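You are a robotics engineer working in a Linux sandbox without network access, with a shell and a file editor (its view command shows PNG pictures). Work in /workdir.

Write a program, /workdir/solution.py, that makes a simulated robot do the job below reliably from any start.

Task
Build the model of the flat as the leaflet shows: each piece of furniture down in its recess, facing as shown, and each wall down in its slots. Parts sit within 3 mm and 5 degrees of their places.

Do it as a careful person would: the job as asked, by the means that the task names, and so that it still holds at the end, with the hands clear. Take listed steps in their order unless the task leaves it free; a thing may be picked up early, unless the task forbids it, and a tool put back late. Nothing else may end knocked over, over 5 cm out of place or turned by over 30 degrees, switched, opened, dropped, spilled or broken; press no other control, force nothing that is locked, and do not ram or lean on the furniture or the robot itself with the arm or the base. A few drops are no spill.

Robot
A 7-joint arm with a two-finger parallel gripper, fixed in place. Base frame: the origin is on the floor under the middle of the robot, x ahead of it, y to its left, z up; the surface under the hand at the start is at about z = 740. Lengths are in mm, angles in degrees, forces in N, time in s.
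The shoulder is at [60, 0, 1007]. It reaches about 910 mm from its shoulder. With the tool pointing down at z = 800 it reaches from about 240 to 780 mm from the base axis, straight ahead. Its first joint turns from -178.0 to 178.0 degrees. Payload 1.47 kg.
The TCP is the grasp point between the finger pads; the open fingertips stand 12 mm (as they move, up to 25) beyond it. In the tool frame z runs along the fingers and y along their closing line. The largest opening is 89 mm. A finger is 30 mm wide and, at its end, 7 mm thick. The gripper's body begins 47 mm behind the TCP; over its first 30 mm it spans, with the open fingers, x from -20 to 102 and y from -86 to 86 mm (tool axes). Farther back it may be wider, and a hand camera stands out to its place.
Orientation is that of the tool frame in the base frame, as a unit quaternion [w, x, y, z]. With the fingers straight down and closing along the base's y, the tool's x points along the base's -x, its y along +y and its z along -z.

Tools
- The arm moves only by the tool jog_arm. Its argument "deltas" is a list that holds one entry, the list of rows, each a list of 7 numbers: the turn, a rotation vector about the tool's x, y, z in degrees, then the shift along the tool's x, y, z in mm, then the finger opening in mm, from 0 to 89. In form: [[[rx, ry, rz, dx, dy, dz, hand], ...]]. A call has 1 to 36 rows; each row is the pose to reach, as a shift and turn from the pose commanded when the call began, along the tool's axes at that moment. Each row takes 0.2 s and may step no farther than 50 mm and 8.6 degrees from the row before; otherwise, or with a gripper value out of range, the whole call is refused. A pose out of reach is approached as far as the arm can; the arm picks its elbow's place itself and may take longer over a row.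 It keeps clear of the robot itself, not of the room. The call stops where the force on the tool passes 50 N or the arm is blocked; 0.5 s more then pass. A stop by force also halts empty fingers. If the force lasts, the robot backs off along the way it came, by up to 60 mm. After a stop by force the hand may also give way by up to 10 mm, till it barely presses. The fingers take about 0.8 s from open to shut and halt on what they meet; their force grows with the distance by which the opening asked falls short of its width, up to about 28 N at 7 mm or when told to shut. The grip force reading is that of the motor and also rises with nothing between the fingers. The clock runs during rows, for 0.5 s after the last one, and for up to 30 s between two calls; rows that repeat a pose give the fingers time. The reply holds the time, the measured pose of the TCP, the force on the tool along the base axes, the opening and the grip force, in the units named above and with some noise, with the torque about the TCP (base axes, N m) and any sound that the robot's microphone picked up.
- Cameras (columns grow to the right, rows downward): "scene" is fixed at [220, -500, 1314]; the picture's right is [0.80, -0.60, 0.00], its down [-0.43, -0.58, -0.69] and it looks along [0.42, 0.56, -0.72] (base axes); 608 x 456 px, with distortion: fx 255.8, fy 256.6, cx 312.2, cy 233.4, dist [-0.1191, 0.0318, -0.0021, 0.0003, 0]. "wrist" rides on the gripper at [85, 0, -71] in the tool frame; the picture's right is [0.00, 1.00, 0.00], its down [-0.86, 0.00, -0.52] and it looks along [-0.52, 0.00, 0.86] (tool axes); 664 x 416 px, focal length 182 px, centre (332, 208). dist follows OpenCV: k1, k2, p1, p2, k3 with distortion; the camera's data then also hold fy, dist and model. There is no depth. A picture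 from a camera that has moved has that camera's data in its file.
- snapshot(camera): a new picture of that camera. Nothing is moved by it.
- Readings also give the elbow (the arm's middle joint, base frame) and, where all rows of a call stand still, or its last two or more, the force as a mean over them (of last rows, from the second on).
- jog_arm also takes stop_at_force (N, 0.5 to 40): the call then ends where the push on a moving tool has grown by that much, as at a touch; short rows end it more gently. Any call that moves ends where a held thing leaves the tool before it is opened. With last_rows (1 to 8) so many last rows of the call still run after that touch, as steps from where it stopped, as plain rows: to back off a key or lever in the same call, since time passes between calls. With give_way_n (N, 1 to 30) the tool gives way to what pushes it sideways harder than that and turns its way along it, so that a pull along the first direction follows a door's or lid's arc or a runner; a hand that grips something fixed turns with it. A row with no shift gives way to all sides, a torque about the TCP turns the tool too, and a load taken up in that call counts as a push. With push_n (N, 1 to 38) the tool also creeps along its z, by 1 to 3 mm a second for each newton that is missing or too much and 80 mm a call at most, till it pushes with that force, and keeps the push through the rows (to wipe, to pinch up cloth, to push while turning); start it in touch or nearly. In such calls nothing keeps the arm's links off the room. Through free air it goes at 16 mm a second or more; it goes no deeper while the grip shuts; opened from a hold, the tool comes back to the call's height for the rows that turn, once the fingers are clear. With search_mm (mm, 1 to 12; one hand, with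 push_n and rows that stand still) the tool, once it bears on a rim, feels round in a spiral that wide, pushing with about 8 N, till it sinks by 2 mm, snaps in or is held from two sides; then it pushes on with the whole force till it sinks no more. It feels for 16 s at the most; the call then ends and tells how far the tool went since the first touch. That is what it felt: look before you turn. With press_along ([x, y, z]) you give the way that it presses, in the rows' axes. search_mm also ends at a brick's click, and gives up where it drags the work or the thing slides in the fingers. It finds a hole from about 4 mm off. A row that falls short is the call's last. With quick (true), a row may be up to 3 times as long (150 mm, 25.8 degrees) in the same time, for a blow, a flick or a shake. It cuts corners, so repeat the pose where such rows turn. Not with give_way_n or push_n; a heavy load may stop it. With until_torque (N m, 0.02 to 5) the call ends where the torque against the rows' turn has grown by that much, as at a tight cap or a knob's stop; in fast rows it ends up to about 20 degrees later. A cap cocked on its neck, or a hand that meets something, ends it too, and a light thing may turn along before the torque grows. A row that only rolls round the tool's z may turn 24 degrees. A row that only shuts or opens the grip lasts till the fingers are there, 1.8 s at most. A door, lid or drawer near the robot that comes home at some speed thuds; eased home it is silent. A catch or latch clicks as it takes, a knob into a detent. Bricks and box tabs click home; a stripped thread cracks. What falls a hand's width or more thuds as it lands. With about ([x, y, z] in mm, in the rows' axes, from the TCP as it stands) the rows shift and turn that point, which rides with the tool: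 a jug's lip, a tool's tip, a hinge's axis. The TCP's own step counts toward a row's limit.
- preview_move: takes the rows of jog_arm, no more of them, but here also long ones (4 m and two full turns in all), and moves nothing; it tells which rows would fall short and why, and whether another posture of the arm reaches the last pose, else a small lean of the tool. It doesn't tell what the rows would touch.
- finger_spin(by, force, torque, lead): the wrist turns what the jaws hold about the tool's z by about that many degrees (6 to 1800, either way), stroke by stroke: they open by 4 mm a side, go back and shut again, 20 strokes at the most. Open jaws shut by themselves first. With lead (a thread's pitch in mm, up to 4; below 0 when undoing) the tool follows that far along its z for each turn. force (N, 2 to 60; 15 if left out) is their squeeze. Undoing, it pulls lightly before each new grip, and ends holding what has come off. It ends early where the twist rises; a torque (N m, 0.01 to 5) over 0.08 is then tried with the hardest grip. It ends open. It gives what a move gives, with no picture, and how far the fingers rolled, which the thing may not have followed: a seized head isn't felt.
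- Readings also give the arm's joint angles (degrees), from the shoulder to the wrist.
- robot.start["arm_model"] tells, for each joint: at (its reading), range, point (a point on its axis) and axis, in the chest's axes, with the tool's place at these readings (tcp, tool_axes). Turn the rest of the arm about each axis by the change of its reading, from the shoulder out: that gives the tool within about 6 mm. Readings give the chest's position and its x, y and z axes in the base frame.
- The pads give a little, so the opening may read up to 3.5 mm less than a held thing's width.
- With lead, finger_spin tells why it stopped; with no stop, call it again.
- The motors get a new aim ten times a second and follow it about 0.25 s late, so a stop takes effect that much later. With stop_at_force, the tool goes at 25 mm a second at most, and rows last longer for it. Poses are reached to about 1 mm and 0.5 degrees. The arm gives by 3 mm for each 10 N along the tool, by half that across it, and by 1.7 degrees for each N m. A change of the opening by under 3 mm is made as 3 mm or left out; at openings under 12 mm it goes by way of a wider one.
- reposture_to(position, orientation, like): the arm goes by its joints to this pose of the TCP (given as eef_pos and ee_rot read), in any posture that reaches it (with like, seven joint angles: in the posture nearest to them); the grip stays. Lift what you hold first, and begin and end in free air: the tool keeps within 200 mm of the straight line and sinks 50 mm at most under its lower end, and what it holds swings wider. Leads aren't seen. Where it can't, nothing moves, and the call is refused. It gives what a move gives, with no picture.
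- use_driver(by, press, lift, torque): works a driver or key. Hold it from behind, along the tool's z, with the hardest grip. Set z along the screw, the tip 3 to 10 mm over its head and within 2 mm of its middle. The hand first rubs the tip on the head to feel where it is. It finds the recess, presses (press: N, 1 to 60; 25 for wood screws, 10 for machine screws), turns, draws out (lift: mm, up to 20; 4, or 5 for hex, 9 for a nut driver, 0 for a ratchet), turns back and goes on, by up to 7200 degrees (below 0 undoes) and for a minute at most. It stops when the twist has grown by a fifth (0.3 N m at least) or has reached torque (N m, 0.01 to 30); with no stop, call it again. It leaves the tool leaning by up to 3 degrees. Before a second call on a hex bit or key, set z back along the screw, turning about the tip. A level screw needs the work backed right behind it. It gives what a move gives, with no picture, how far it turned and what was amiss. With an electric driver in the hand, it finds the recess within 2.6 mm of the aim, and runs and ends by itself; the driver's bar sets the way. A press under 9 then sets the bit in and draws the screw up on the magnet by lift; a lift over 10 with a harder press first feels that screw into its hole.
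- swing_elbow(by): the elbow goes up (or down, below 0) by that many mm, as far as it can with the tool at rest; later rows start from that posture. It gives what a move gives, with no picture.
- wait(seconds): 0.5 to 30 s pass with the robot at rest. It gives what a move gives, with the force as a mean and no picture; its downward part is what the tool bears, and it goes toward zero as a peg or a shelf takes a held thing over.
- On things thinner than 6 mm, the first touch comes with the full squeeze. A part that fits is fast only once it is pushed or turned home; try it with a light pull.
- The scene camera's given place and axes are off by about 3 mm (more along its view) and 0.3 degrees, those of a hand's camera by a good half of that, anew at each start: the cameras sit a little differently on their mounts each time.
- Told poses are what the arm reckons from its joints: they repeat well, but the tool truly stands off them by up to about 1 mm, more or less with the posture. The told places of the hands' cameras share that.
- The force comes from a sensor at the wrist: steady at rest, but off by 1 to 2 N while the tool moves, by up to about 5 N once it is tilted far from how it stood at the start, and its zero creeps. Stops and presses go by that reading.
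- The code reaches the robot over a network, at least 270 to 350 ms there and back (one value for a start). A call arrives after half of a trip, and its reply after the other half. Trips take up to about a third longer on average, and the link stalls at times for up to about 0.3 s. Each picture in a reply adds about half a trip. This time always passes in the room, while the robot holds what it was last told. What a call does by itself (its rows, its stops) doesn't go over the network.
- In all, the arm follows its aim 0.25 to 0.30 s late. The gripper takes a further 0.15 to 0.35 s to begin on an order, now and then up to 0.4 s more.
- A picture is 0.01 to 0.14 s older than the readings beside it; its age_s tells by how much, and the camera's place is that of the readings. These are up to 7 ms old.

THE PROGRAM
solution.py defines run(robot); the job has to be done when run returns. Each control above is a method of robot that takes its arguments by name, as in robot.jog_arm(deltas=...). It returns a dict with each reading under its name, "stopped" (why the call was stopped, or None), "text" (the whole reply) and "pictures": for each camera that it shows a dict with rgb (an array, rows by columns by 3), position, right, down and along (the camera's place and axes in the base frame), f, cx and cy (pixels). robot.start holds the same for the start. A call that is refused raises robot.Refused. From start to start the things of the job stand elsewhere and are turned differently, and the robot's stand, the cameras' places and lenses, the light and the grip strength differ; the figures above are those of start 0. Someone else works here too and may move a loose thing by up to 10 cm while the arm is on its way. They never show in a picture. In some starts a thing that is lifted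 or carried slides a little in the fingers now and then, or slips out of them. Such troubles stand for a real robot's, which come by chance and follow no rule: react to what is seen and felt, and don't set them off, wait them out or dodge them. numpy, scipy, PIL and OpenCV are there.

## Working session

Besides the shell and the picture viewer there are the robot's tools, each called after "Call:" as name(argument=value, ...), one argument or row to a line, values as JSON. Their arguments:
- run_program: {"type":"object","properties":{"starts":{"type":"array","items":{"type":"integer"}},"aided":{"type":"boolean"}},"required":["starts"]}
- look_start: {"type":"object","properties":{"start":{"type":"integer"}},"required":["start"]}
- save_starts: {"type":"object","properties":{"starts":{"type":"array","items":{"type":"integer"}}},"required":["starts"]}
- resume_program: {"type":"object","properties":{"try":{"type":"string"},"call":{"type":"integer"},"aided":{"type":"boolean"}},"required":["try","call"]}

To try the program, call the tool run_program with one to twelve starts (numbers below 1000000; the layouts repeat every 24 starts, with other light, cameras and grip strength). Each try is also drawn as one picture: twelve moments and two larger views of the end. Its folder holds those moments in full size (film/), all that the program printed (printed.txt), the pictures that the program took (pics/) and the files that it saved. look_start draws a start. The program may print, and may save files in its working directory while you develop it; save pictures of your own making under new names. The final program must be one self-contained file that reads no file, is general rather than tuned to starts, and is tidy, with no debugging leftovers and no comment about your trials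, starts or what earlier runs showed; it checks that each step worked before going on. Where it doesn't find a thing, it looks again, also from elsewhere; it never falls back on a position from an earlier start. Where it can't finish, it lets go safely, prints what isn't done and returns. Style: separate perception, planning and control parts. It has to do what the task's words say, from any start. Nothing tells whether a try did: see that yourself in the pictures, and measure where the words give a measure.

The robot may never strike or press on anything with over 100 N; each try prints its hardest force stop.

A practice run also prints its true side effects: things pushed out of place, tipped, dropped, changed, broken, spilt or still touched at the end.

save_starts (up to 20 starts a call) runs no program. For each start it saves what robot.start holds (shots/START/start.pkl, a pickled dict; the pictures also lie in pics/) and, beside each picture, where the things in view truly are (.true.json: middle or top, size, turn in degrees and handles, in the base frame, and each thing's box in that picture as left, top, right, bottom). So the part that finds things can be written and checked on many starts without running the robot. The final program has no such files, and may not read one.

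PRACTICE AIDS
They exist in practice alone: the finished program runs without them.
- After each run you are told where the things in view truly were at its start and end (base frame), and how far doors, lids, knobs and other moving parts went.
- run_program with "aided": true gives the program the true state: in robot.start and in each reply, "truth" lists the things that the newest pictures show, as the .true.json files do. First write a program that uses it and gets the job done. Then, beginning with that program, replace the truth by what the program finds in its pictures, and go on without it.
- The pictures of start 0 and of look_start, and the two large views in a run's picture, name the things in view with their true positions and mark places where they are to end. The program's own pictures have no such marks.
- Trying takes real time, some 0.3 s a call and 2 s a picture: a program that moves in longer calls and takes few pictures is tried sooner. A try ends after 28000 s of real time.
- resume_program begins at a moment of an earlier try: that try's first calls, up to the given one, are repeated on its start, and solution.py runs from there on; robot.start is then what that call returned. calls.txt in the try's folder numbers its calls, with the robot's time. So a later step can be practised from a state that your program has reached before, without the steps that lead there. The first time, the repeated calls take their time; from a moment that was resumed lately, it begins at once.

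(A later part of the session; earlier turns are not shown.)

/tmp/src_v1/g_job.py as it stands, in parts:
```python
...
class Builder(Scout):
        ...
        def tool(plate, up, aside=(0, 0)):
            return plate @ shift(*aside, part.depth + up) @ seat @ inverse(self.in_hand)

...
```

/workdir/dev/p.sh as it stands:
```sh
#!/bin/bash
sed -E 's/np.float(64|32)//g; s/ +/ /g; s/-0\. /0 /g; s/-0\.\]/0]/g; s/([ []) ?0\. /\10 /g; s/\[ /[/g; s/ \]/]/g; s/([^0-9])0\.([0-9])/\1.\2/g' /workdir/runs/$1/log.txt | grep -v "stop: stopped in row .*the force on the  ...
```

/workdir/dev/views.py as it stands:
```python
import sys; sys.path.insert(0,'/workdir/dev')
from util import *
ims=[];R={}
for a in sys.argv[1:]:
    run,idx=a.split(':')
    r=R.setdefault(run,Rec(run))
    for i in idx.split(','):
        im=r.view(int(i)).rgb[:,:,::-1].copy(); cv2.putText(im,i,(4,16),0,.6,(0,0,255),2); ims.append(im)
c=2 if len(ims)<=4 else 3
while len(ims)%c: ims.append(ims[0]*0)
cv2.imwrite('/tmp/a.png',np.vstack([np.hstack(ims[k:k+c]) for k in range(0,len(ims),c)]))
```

Call:
run_program(
  starts=[15,21,5,11],
  aided=true,
)

```text
start 15: the program ran to its end; ended at 1823 s after 973 calls; force stops 0; side effects: none; picture: runs/024_start15/film.png
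truly, at the start (base frame, mm): model sofa middle [683.0, 265.0, 757.0], turned 126.0 degrees; model coffee table middle [433.0, 189.0, 751.0], turned 67.0 degrees; model tv unit middle [538.0, 48.0, 765.0], turned 42.0 degrees; model bed middle [736.0, 60.0, 760.0], turned -163.0 degrees; model bathtub middle [540.0, 130.0, 754.0], turned -160.0 degrees; model washstand middle [623.0, 393.0, 760.0], turned -153.0 degrees; model desk middle [720.0, 175.0, 765.0], turned 2.0 degrees; model kitchen island middle [255.0, 280.0, 761.0], turned -44.0 degrees; model kitchen counter middle [624.0, 223.0, 761.0], turned -26.0 degrees; model larder middle [539.0, 515.0, 783.0], turned 151.0 degrees; model wardrobe middle [513.0, 271.0, 781.0], turned 4.0 degrees; model long inner wall middle [184.0, 648.0, 798.0], turned 53.0 degrees; model short inner wall middle [216.0, 623.0, 798.0], turned 53.0 degrees; model entrance wall middle [120.0, 696.0, 798.0], turned 53.0 degrees; model side wall middle [152.0, 672.0, 798.0], turned 53.0 degrees; model back wall middle [56.0, 745.0, 798.0], turned 53.0 degrees
truly, at the end (base frame, mm): model sofa middle [325.0, 381.0, 778.0], turned -135.0 degrees; model coffee table middle [271.0, 433.0, 773.0], turned -67.0 degrees; model tv unit middle [217.0, 481.0, 786.0], turned 45.0 degrees; model bed middle [506.0, 404.0, 781.0], turned -45.0 degrees; model bathtub middle [401.0, 287.0, 775.0], turned -135.0 degrees; model washstand middle [335.0, 321.0, 781.0], turned 135.0 degrees; model desk middle [484.0, 467.0, 786.0], turned -45.0 degrees; model kitchen island middle [321.0, 540.0, 782.0], turned 135.0 degrees; model kitchen counter middle [379.0, 570.0, 782.0], turned -45.0 degrees; model larder middle [434.0, 483.0, 804.0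], turned -135.0 degrees; model wardrobe middle [436.0, 339.0, 802.0], turned 135.0 degrees; model long inner wall middle [391.0, 412.0, 805.0], turned 45.0 degrees; model short inner wall middle [405.0, 342.0, 805.0], turned -45.0 degrees; model entrance wall middle [258.0, 546.0, 805.0], turned 45.0 degrees; model side wall middle [475.0, 329.0, 805.0], turned -135.0 degrees; model back wall middle [453.0, 524.0, 805.0], turned -45.0 degrees
Not in place: balcony wall

start 21: the program ran to its end; ended at 1869 s after 1080 calls; force stops 0; side effects: none; picture: runs/024_start21/film.png
truly, at the start (base frame, mm): model sofa middle [431.0, 92.0, 757.0], turned 117.0 degrees; model coffee table middle [742.0, 214.0, 751.0], turned 154.0 degrees; model tv unit middle [683.0, -36.0, 765.0], turned -52.0 degrees; model bed middle [713.0, 281.0, 760.0], turned -51.0 degrees; model bathtub middle [562.0, 52.0, 754.0], turned 120.0 degrees; model washstand middle [720.0, 79.0, 760.0], turned -82.0 degrees; model desk middle [534.0, 151.0, 765.0], turned -178.0 degrees; model kitchen island middle [593.0, 234.0, 761.0], turned 166.0 degrees; model kitchen counter middle [798.0, 144.0, 761.0], turned -132.0 degrees; model larder middle [749.0, 397.0, 783.0], turned 44.0 degrees; model wardrobe middle [604.0, 432.0, 781.0], turned 170.0 degrees; model long inner wall middle [218.0, 627.0, 798.0], turned 64.0 degrees; model short inner wall middle [254.0, 610.0, 798.0], turned 64.0 degrees; model entrance wall middle [146.0, 662.0, 798.0], turned 64.0 degrees; model side wall middle [182.0, 645.0, 798.0], turned 64.0 degrees; model back wall middle [74.0, 697.0, 798.0], turned 64.0 degrees
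truly, at the end (base frame, mm): model sofa middle [325.0, 311.0, 778.0], turned -135.0 degrees; model coffee table middle [271.0, 363.0, 776.0], turned 155.0 degrees; model tv unit middle [217.0, 410.0, 786.0], turned 45.0 degrees; model bed middle [506.0, 333.0, 781.0], turned -45.0 degrees; model bathtub middle [401.0, 216.0, 775.0], turned 45.0 degrees; model washstand middle [334.0, 250.0, 781.0], turned 135.0 degrees; model desk middle [484.0, 396.0, 786.0], turned -45.0 degrees; model kitchen island middle [320.0, 469.0, 782.0], turned 135.0 degrees; model kitchen counter middle [380.0, 499.0, 782.0], turned -45.0 degrees; model larder middle [433.0, 412.0, 804.0], turned -135.0 degrees; model wardrobe middle [437.0, 268.0, 802.0], turned 135.0 degrees; model long inner wall middle [391.0, 341.0, 805.0], turned 45.0 degrees; model short inner wall middle [405.0, 271.0, 805.0], turned -45.0 degrees; model entrance wall middle [258.0, 474.0, 805.0], turned 45.0 degrees; model side wall middle [474.0, 258.0, 805.0], turned 45.0 degrees; model back wall middle [453.0, 453.0, 805.0], turned -45.0 degrees
Not in place: coffee table

start 5: the program ran to its end; ended at 1454 s after 758 calls; force stops 0; side effects: none; picture: runs/024_start5/film.png
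truly, at the start (base frame, mm): model sofa middle [370.0, -189.0, 757.0], turned -113.0 degrees; model coffee table middle [278.0, -143.0, 751.0], turned 141.0 degrees; model tv unit middle [295.0, -18.0, 765.0], turned -101.0 degrees; model bed middle [475.0, -324.0, 760.0], turned -83.0 degrees; model bathtub middle [498.0, -236.0, 754.0], turned -153.0 degrees; model washstand middle [303.0, -333.0, 760.0], turned 21.0 degrees; model desk middle [626.0, -413.0, 765.0], turned -39.0 degrees; model kitchen island middle [496.0, -167.0, 761.0], turned 3.0 degrees; model kitchen counter middle [652.0, -257.0, 761.0], turned -147.0 degrees; model larder middle [444.0, -504.0, 783.0], turned -150.0 degrees; model wardrobe middle [342.0, -427.0, 781.0], turned -55.0 degrees; model long inner wall middle [515.0, 339.0, 798.0], turned 18.0 degrees; model short inner wall middle [527.0, 301.0, 798.0], turned 18.0 degrees; model entrance wall middle [490.0, 415.0, 798.0], turned 18.0 degrees; model side wall middle [502.0, 377.0, 798.0], turned 18.0 degrees; model back wall middle [466.0, 491.0, 798.0], turned 18.0 degrees
truly, at the end (base frame, mm): model sofa middle [399.0, 40.0, 778.0], turned 180.0 degrees; model coffee table middle [399.0, 115.0, 773.0], turned 141.0 degrees; model tv unit middle [393.0, 187.0, 786.0], turned 0.0 degrees; model bed middle [543.0, -145.0, 770.0], turned -90.0 degrees; model bathtub middle [386.0, -80.0, 775.0], turned 180.0 degrees; model washstand middle [363.0, -10.0, 781.0], turned 90.0 degrees; model desk middle [572.0, -12.0, 786.0], turned -90.0 degrees; model kitchen island middle [508.0, 155.0, 782.0], turned 90.0 degrees; model kitchen counter middle [571.0, 135.0, 782.0], turned -90.0 degrees; model larder middle [548.0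, 35.0, 804.0], turned -180.0 degrees; model wardrobe middle [448.0, -69.0, 802.0], turned 90.0 degrees; model long inner wall middle [468.0, 15.0, 805.0], turned 0.0 degrees; model short inner wall middle [428.0, -44.0, 805.0], turned -90.0 degrees; model entrance wall middle [468.0, 203.0, 805.0], turned 0.0 degrees; model side wall middle [468.0, -103.0, 805.0], turned 0.0 degrees; model back wall middle [591.0, 50.0, 805.0], turned -90.0 degrees
Not in place: bed

start 11: the program ran to its end; ended at 1237 s after 667 calls; force stops 0; side effects: none; picture: runs/024_start11/film.png
truly, at the start (base frame, mm): model sofa middle [449.0, -194.0, 757.0], turned 115.0 degrees; model coffee table middle [615.0, -261.0, 751.0], turned -157.0 degrees; model tv unit middle [577.0, -132.0, 765.0], turned 53.0 degrees; model bed middle [709.0, -188.0, 760.0], turned 52.0 degrees; model bathtub middle [361.0, -277.0, 754.0], turned 92.0 degrees; model washstand middle [403.0, -386.0, 760.0], turned 116.0 degrees; model desk middle [717.0, -62.0, 765.0], turned 3.0 degrees; model kitchen island middle [686.0, -362.0, 761.0], turned 7.0 degrees; model kitchen counter middle [363.0, -160.0, 761.0], turned 84.0 degrees; model larder middle [527.0, -403.0, 783.0], turned 80.0 degrees; model wardrobe middle [452.0, -322.0, 781.0], turned -127.0 degrees; model long inner wall middle [506.0, 398.0, 798.0], turned -2.0 degrees; model short inner wall middle [504.0, 358.0, 798.0], turned -2.0 degrees; model entrance wall middle [508.0, 478.0, 798.0], turned -2.0 degrees; model side wall middle [507.0, 438.0, 798.0], turned -2.0 degrees; model back wall middle [510.0, 558.0, 798.0], turned -2.0 degrees
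truly, at the end (base frame, mm): model sofa middle [449.0, 90.0, 778.0], turned 180.0 degrees; model coffee table middle [449.0, 165.0, 773.0], turned 25.0 degrees; model tv unit middle [443.0, 237.0, 786.0], turned 0.0 degrees; model bed middle [593.0, -22.0, 781.0], turned -90.0 degrees; model bathtub middle [436.0, -30.0, 775.0], turned 180.0 degrees; model washstand middle [413.0, 40.0, 781.0], turned 90.0 degrees; model desk middle [622.0, 38.0, 786.0], turned -90.0 degrees; model kitchen island middle [558.0, 205.0, 782.0], turned 90.0 degrees; model kitchen counter middle [621.0, 185.0, 782.0], turned -90.0 degrees; model larder middle [598.0, 85.0, 804.0], turned 180.0 degrees; model wardrobe middle [498.0, -19.0, 802.0], turned 90.0 degrees; model long inner wall middle [518.0, 65.0, 805.0], turned 0.0 degrees; model short inner wall middle [478.0, 6.0, 805.0], turned -90.0 degrees; model entrance wall middle [518.0, 253.0, 805.0], turned 0.0 degrees; model side wall middle [519.0, -53.0, 805.0], turned -180.0 degrees; model back wall middle [641.0, 100.0, 805.0], turned -90.0 degrees
The flat is built.
```

```bash
cd /workdir; cat > dev/ev.sh <<'E'
#!/bin/bash
# events of a run, with line numbers; full log in /tmp/lSTART
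s=${1##*start}; /workdir/dev/p.sh $1 > /tmp/l$s
grep -n "TROUBLE\|SLID\|stop:\|aside\|Traceback\|Error\|^missing \[.\+\]" /tmp/l$s | sed 's/TROUBLE the //; s/stop: stopped //; s/the held thing left the tool.*/SLIP/' | cut -c1-70 | awk -F: '{k=$0; sub(/^[0-9]+:/,"",k); if(k==p){n++}else{if(n)printf "(x%d) ",n+1; n=0; printf "| %s ",$0}; p=k} END{if(n)printf "(x%d)",n+1; print ""}'
E
chmod +x dev/ev.sh; for s in 15 21 5 11; do echo "== $s"; dev/ev.sh 024_start$s; done
```

```text
== 15
| 368:long inner wall doesn't sit well in the fingers (x5) | 560:entrance wall doesn't sit well in the fingers | 613:balcony wall doesn't sit well in the fingers (x12)
== 21
| 126:coffee table isn't down in its place | 129: move coffee table aside 4.6 | 171:coffee table isn't down in its place | 260:coffee table doesn't go in | 263: SLID [-7.74 2.57 -.03] 9 17 | 343:coffee table doesn't go in | 398: SLID [-8.75 1.92 1.2] 11 20 | 444:coffee table doesn't go in | 447: SLID [-2.08 3.62 -2.65] 9 19 | 539:coffee table doesn't go in | 552:coffee table isn't where it was | 575:TROUBLE Traceback (most recent call last): | 601:ValueError: zero-size array to reduction operation maximum which h | 607:TROUBLE Traceback (most recent call last): | 633:ValueError: zero-size array to reduction operation maximum which h | 655: SLID [-1.21 .2 -1.15] 112 128 | 790: SLID [0 0. 14.39] 4 30 | 794: SLID [0 0 15.38] 24 60 | 822: in row 5: SLIP | 823:part slipped out of the fingers | 891:TROUBLE Traceback (most recent call last): | 917:ValueError: zero-size array to reduction operation maximum which h 
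== 5
| 270: stop: SLIP | 271:part slipped out of the fingers | 279: move bed aside 3.7 | 286:fingers missed the bed | 294: move bed aside 3.8 | 297:bed isn't where it was | 305: move bed aside 7.3 | 307:bed has been moved | 315: move bed aside 3.9 | 322:fingers missed the bed | 330: move bed aside 7.9 | 333:bed isn't where it was | 341: move bed aside 3.7 | 344:bed isn't where it was | 352: move bed aside 3.7 | 359:fingers missed the bed | 367: move bed aside 7.9 | 370:bed isn't where it was | 378: move bed aside 3.9 | 385:fingers missed the bed | 393: move bed aside 4.0 | 400:fingers missed the bed | 408: move bed aside 3.9 | 411:bed isn't where it was | 500: move bed aside 14.4 | 506:bed isn't quite where it was | 509:bed can't be reached (x11) | 706:plate isn't where it was (x2) | 736:back wall doesn't sit well in the fingers (x2)
== 11
| 172: SLID [0 0. 5.09] 32 68 | 202: stop: SLIP | 203:part slipped out of the fingers | 211: move washstand aside 3.8 | 360: stop: SLIP | 361:part slipped out of the fingers | 369: move larder aside 2.9 | 391: move larder aside 3.1 | 404: SLID [0 0. 7.9] 30 41 | 405: SLID [-4.46 1.68 2.56] 41 64 | 411: move larder aside 2.9 | 569:entrance wall doesn't sit well in the fingers 
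```

```bash
cd /workdir; grep -h "wall hold" /tmp/l15 /tmp/l21 /tmp/l5 /tmp/l11 | awk '{printf "%.2f/%.2f ", $3,$4} END{print ""}'; sed -n '358,378p;604,616p' /tmp/l15 | grep -v view | cut -c1-130; echo; sed -n '108,172p' /tmp/l21 | grep -v "@call" | cut -c1-120; sed -n '590,601p' /tmp/l21
```

```text
-0.22/1.00 -0.97/0.97 -0.49/1.00 -1.34/0.97 -0.48/1.00 -1.75/1.00 0.01/1.00 -1.16/0.97 -0.46/1.00 -1.74/1.00 0.36/1.00 0.06/1.00 0.49/1.00 0.06/1.00 -0.09/0.95 0.08/1.00 -0.12/1.00 0.09/1.00 0.42/1.00 -0.87/1.00 -0.11/1.00 -0.50/1.00 0.62/1.00 -0.74/1.00 -0.70/1.00 1.65/0.97 -0.52/1.00 -1.51/1.00 -1.04/1.00 -0.30/1.00 -0.00/0.94 1.32/0.97 -1.13/1.00 -0.46/1.00 -2.51/1.00 -0.08/1.00 -0.10/0.95 0.05/0.98 -0.84/1.00 -1.15/1.00 -1.38/1.00 -1.41/1.00 -1.20/1.00 -1.03/1.00 0.03/1.00 -0.34/1.00 -0.04/0.98 -0.03/1.00 -0.13/0.95 0.02/1.00 -0.09/1.00 0.00/1.00 0.74/0.86 0.60/0.86 0.68/0.86 0.18/1.00 0.42/1.00 0.43/1.00 0.02/1.00 -0.14/0.98 0.58/1.00 0.00/1.00 0.38/1.00 0.53/1.00 0.22/1.00 0.01/0.95 0.28/0.98 -0.02/0.92 -0.00/0.95 0.01/1.00 0.10/0.98 0.10/0.95 0.13/0.98 -0.06/1.00 -0.49/0.95 -0.45/0.93 0.26/1.00 -0.33/0.95 0.65/0.98 -0.06/1.00 0.11/0.95 0.17/0.95 -0.10/1.00 3.74/0.98 -0.30/1.00 -0.21/1.00 6.46/1.00 0.01/1.00 0.19/1.00 0.33/1.00 0.25/0.98 -0.21/1.00 -0.01/1.00 -0.02/1.00 -0.06/1.00 -0.30/1.00 -0.02/1.00 0.09/0.98 0.17/1.00 2.91/1.00 0.17/1.00 -0.73/1.00 0.11/0.98 0.16/1.00 -0.19/0.93 0.35/0.98 -0.05/1.00 0.23/0.98 0.75/1.00 
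 grip 6.0 of 6.0 [-.33 -.17 -.24] tilt .34 [-3.14 0 104.6]
 hold ref 29
 TRUTH-est in tool axes [1.42 .03 -.77] yaw .3 tilt 0 est .3 h 100.0
 wall hold -.22 1.0
 TRUTH-est in tool axes [.83 .32 -1.17] yaw .3 tilt 0 est .3 h 100.0
 wall hold -.97 .97
 TRUTH-est in tool axes [.65 .64 -.33] yaw -.4 tilt 0 est .1 h 100.0
TROUBLE the long inner wall doesn't sit well in the fingers
long inner wall
 rack 0 .1 [-.4 -.4 -.5]
long inner wall
 @call 368 cpu 79 wall 737
 in rack [0 0 .08 -.05 .01 0] .77 .92
 found again long inner wall [0 .01 52.92 182.51 647.28 747.23]
 move long inner wall seat .6
 wall hold -.74 1.0
 TRUTH none
 wall hold -.7 1.0
 TRUTH none
 plate [-.01 -.03 -.06 .76 -.85 -.13] 31 .81
 wall hold 1.65 .97
 TRUTH none
TROUBLE the balcony wall doesn't sit well in the fingers
balcony wall
 rack 0 -.3 [.2 .3 -.4]
balcony wall

 grip 28.1 of 28.0 [-.4 .11 1.46] tilt .23 [0 0. 34.16]
 view 37
 hold ref 26
 TRUTH-est in tool axes [-.21 -.96 -1.41] yaw -161.0 tilt 0 est .3 h 23.0
 view 38
 hold 19 of 26
 TRUTH-est in tool axes [.07 -1.08 -.92] yaw -161.0 tilt 0 est .0 h 24.0
 view 39
 hold 25 of 26
 TRUTH-est in tool axes [-.23 -.88 -.67] yaw -160.8 tilt 0 est .2 h 23.0
 plate [-.01 -.02 .06 -.16 -.29 -.18] 361 1.0
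 view 40
 hold 23 of 26
 TRUTH-est in tool axes [-.38 -.57 -.58] yaw -160.9 tilt 0 est .2 h 23.0
 plate [0 -.04 .01 -.31 .03 .01] 303 1.0
 insert -.1 [.02 .18 -.2 .35 .29 -.13] [-.36 .03 .59]
 view 41
 seated .7 .79 .84 841 up 3.5 .93
TROUBLE the coffee table isn't down in its place
coffee table
 move coffee table aside 4.6
 view 42
 sight [-.16 -.02 .05 -1.35 1.44 -.19] 1.0 .86
 view 43
 sight [-.08 .08 .21 .52 .75 -.12] .69 .62
 grip 27.6 of 28.0 [-.58 .52 .51] tilt .16 [-.01 2.39 31.69]
 view 44
 turned [(1.0, array([-4.92, -1.31, 0 , -1.13, -4.22, -1.35])), (.96, array([-3.35, 1.97, -.01, -2.44, -3.38, -1.2]))]
 hold ref 24
 TRUTH-est in tool axes [-.04 -.23 -1.62] yaw -160.5 tilt 0 est 1.7 h 23.0
 view 45
 hold 24 of 24
 TRUTH-est in tool axes [.13 -.07 -.81] yaw -160.5 tilt 0 est 1.7 h 23.0
 view 46
 hold 22 of 24
 TRUTH-est in tool axes [-.4 .37 -1.16] yaw -160.1 tilt 2 est .1 h 24.0
 put down [.21 -.05 .05 -.68 .41 -.3]
coffee table
 move coffee table seat .6
 view 47
 sight [0 0 0 -.32 .33 .01] 1.0 .94
 view 48
 sight [0 0 0 -.07 .16 0] .84 .67
 grip 28.1 of 28.0 [-.56 .81 1.04] tilt .26 [0 0. 34.16]
 view 49
 hold ref 21
 TRUTH-est in tool axes [.47 .56 -1.15] yaw -160.0 tilt 0 est .2 h 23.0
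 view 50
 hold 15 of 21
 TRUTH-est in tool axes [-.3 .16 -.05] yaw -160.0 tilt 0 est .1 h 23.0
 view 51
 hold 19 of 21
 TRUTH-est in tool axes [-.71 -.33 -.46] yaw -160.3 tilt 0 est .1 h 24.0
 plate [0 -.03 -.06 .17 .09 .05] 358 1.0
 view 52
 hold 15 of 21
 TRUTH-est in tool axes [-.17 -.4 -.9] yaw -159.8 tilt 0 est .1 h 23.0
 plate [.01 0 .02 -.14 -.18 .03] 300 1.0
 insert .3 [-.03 -.11 -.15 -.57 .18 .34] [-.06 .25 .28]
 view 53
 seated .4 .83 .83 840 up 3.8 .97
TROUBLE the coffee table isn't down in its place
coffee table
 File "solution.py", line 988, in candidates
 for pose in search(part.shape, resting(part.shape, way), ground, floor, screens, 4)]
 ~~~~~~^^^^^^^^^^^^^^^^^^^^^^^^^^^^^^^^^^^^^^^^^^^^^^^^^^^^^^^^^^^^^^^^^
 File "solution.py", line 807, in search
 layers, half = top_layers(shape, rest)
 ~~~~~~~~~~^^^^^^^^^^^^^
 File "solution.py", line 789, in top_layers
 half = int(CELL * np.ceil((np.hypot(*points[:, :2].T).max() + 10) / CELL))
 ~~~~~~~~~~~~~~~~~~~~~~~~~~~~~~^^
 return umr_maximum(a, axis, None, out, keepdims, initial, where)
ValueError: zero-size array to reduction operation maximum which has no identity
```

```bash
cd /workdir; sed -n '262,300p;698,712p' /tmp/l5 | grep -v "@call" | cut -c1-140; v=$(sed -n '272,286p' /tmp/l5 | grep view | awk '{print $2}' | head -4 | tr '\n' ',' | sed 's/,$//'); echo $v; python3 dev/views.py 024_start5:$v
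```

```text
 ways .83 .49
 grip 45.9 of 46.0 [-.52 .03 .07] tilt .26 [0 0 32.5]
 view 82
 hold ref 131
 TRUTH-est in tool axes [-.41 -.69 .6] yaw .4 tilt 0 est .1 h 40.0
 view 83
 hold 131 of 131
 TRUTH-est in tool axes [-.55 -.5 .29] yaw .5 tilt 0 est .1 h 40.0
 stop: the held thing left the tool; the commanded pose is now the measured one [-.1 .6 -.5]
TROUBLE the part slipped out of the fingers
bed
 view 84
 view 85
 spot [('bed', .49, (.75), 4679), ('bed', .51, (.68), 3838), ('bed', .39, (.79), 4475), ('bed', .27, (.8), 4687), ('bed', .42, (.62), 3273),
 spot []
 found again bed [-179.38 2.24 4.66 496.36 -66.36 806.44]
 move bed aside 3.7
 view 86
 sight [-.04 -.03 -.25 -1.69 1.69 .1] .39 .74
 view 87
 sight [-.18 .19 -.78 -.28 -1.16 -.73] .44 .68
 ways .56 .55
 grip 37.0 of 46.0 [-.63 -.24 -.06] tilt 25.22 [0 9.58 -4.62]
TROUBLE the fingers missed the bed
bed
 view 88
 view 89
 spot [('bed', .56, (.84), 5020), ('bed', .39, (.82), 4777), ('bed', .46, (.71), 4526), ('bed', .46, (.67), 3890), ('bed', .39, (.74), 3730)
 spot []
 found again bed [177.55 -2.09 -9.37 486.83 -50.1 806.63]
 move bed aside 3.8
 view 90
 sight [-.04 -.01 -.1 .91 -.13 -.2] .3 .75
TROUBLE the bed isn't where it was
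bed
 view 91
 TRUTH-est in tool axes [.13 -.96 .68] yaw .1 tilt 0 est .1 h 100.0
 view 186
 wall hold -.06 1.0
 TRUTH-est in tool axes [.83 -1.18 .47] yaw .2 tilt 0 est .2 h 100.0
 view 187
 wall hold .11 .95
 TRUTH-est in tool axes [.68 -.77 6.19] yaw .2 tilt 3 est .2 h 118.0
 plate [.01 -.01 -.07 -.2 .49 -.01] 18 .5
TROUBLE the plate isn't where it was
back wall
 view 188
 wall hold .17 .95
 TRUTH-est in tool axes [.7 -.75 6.1] yaw .2 tilt 3 est .2 h 118.0
 plate [.01 -.02 -.12 -.17 .62 -.02] 40 .32
TROUBLE the plate isn't where it was
84,85,86,87
```

View /tmp/a.png

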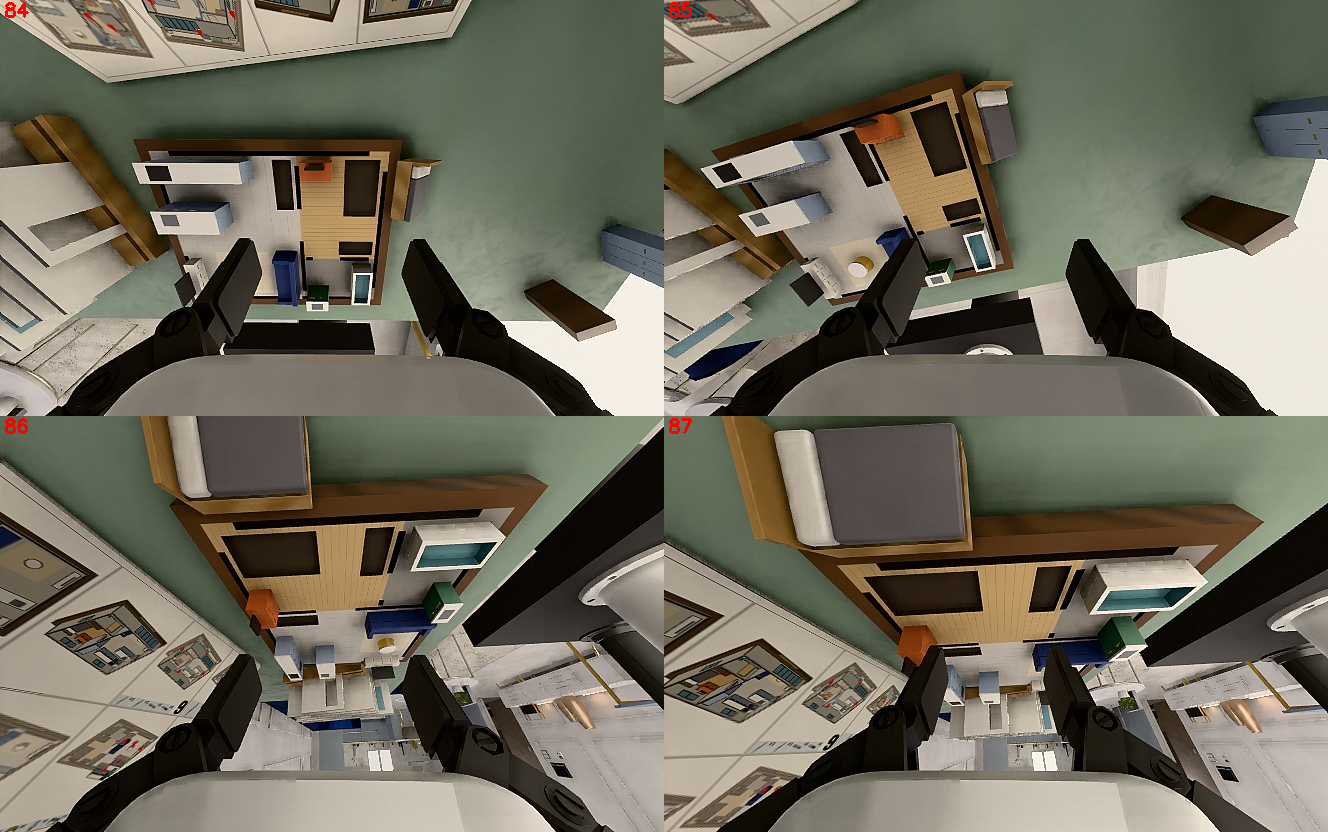

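```bash
cd /workdir; for r in 024_start21 024_start5 024_start11 020_start3; do dev/p.sh $r > /tmp/x; grep -n "left the tool" /tmp/x | while IFS=: read n rest; do echo "$r $(sed -n "$((n+2))p" /tmp/x) :: $(sed -n "$n,$((n+25))p" /tmp/x | grep -m1 "found again" | cut -c1-100)"; done; done; sed -n '360,412p' /tmp/l11 | grep -v "view\|@call\|spot\|hold" | cut -c1-110; sed -n '172,262p' /tmp/l21 | grep -v "view\|@call\|plate\|press\|insert" | cut -c1-100 | head -32;  sed -n '172,262p' /tmp/l21 | grep "press\|insert" | head -8
```

```text
024_start21 larder ::  found again larder [0 0 -135.9 748.78 395.55 739.35]
024_start5 bed ::  found again bed [-179.38 2.24 4.66 496.36 -66.36 806.44]
024_start11 washstand ::  found again washstand [78.08 63.14 -78.08 386.93 -102.47 756.83]
024_start11 larder ::  found again larder [89.89 -53.18 89.89 564.38 -204.56 775.03]
020_start3 bathtub ::  found again bathtub [0 0 3.26 406.65 -189.84 740.34]
 stop: the held thing left the tool; the commanded pose is now the measured one [3.1 11.3 -.1]
TROUBLE the part slipped out of the fingers
larder
 found again larder [89.89 -53.18 89.89 564.38 -204.56 775.03]
 move larder aside 2.9
 sight [.05 0 0 -.04 -.08 -.68] .87 .97
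 sight [.13 0 0. -.06 .36 -.24] .88 .95
 grip 24.1 of 24.0 [.12 .3 .66] tilt 25.12 [25.75 0 41.61]
 TRUTH-est in tool axes [1.31 .08 -.59] yaw 180.0 tilt 90 est 90.0 h 70.0
 TRUTH-est in tool axes [1.28 .49 -.76] yaw 176.9 tilt 90 est 90.0 h 70.0
 TRUTH-est in tool axes [1.8 .9 -.06] yaw -179.8 tilt 180 est .1 h 86.0
 put down [.04 .16 -.19 -.33 .56 -1.15]
larder
 swing by rows
 sight [0 0 -.35 -.12 .72 -.3] .81 .98
 handles -1 ((23.053326), (40.5))
 move larder aside 3.1
 sight [0 0 -.42 .81 .08 .04] .9 .95
 sight [0 0 .03 .57 -.14 .05] .88 .93
 grip 24.1 of 24.0 [.3 -.09 .16] tilt 25.15 [-1.39 0 9.25]
 TRUTH-est in tool axes [-.52 .37 -.07] yaw -.2 tilt 180 est 179.9 h 86.0
 TRUTH-est in tool axes [-.88 .39 -.27] yaw -.1 tilt 180 est 179.9 h 86.0
 SLID [0 0. 7.9] 30 41
 SLID [-4.46 1.68 2.56] 41 64
 TRUTH-est in tool axes [.61 .31 .01] yaw .7 tilt 94 est 94.3 h 76.0
 put down [-.03 .11 0 -.1 .36 .45]
larder
 move larder aside 2.9
coffee table
 move coffee table seat 2.4
 sight [-.15 -.03 0 -1.71 .95 -.09] 1.0 .89
 sight [-.1 -.06 -.09 .44 .34 -.04] .72 .64
 grip 28.1 of 28.0 [-.55 .49 .38] tilt 9.91 [0 -1.44 34.82]
 hold ref 19
 TRUTH-est in tool axes [-1.73 -.09 .45] yaw -160.0 tilt 0 est 6.9 h 23.0
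 hold 17 of 19
 TRUTH-est in tool axes [-1.67 -.39 1.27] yaw -160.0 tilt 0 est 7.0 h 23.0
 hold 15 of 19
 TRUTH-est in tool axes [-2.64 -.59 .93] yaw -160.0 tilt 7 est .2 h 27.0
 hold 17 of 19
 TRUTH-est in tool axes [-1.76 -.23 1.25] yaw -160.0 tilt 7 est .2 h 27.0
 hold 15 of 19
 TRUTH-est in tool axes [-2.27 .3 .9] yaw -160.0 tilt 10 est .2 h 28.0
 hold 15 of 19
 TRUTH-est in tool axes [-2.53 -.6 1.22] yaw -160.0 tilt 10 est .1 h 29.0
 hold 15 of 19
 TRUTH-est in tool axes [-2.14 -.68 1.07] yaw -160.0 tilt 10 est .1 h 29.0
 hold 17 of 19
 TRUTH-est in tool axes [-1.81 -1.03 1.17] yaw -160.0 tilt 8 est .1 h 27.0
 hold 19 of 19
 TRUTH-est in tool axes [-2.12 -.71 .67] yaw -160.0 tilt 9 est .1 h 28.0
 hold 15 of 19
 TRUTH-est in tool axes [-2.57 -.43 .83] yaw -158.9 tilt 10 est .1 h 29.0
 hold 13 of 19
 TRUTH-est in tool axes [-2.61 0 .12] yaw -159.0 tilt 15 est .1 h 31.0
TROUBLE the coffee table doesn't go in
coffee table
 insert 6.7 [-.24 .07 -.1 -.5 .61 6.69] [.47 .63 .43]
 press 6.3 [.12 -.14 2.96]
 insert 6.2 [-.1 .12 -.08 .09 .98 6.23] [1.24 1.08 1.26]
 press 6.2 [1.44 .17 4.45]
 insert 6.7 [.01 .08 -.08 .04 .27 6.73] [1.14 .18 2.16]
 press 6.4 [.65 -.44 4.25]
 insert 6.9 [.06 .08 -.07 -.12 .63 6.86] [.28 -.18 .29]
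 press 6.9 [.89 -.35 3.75]
```

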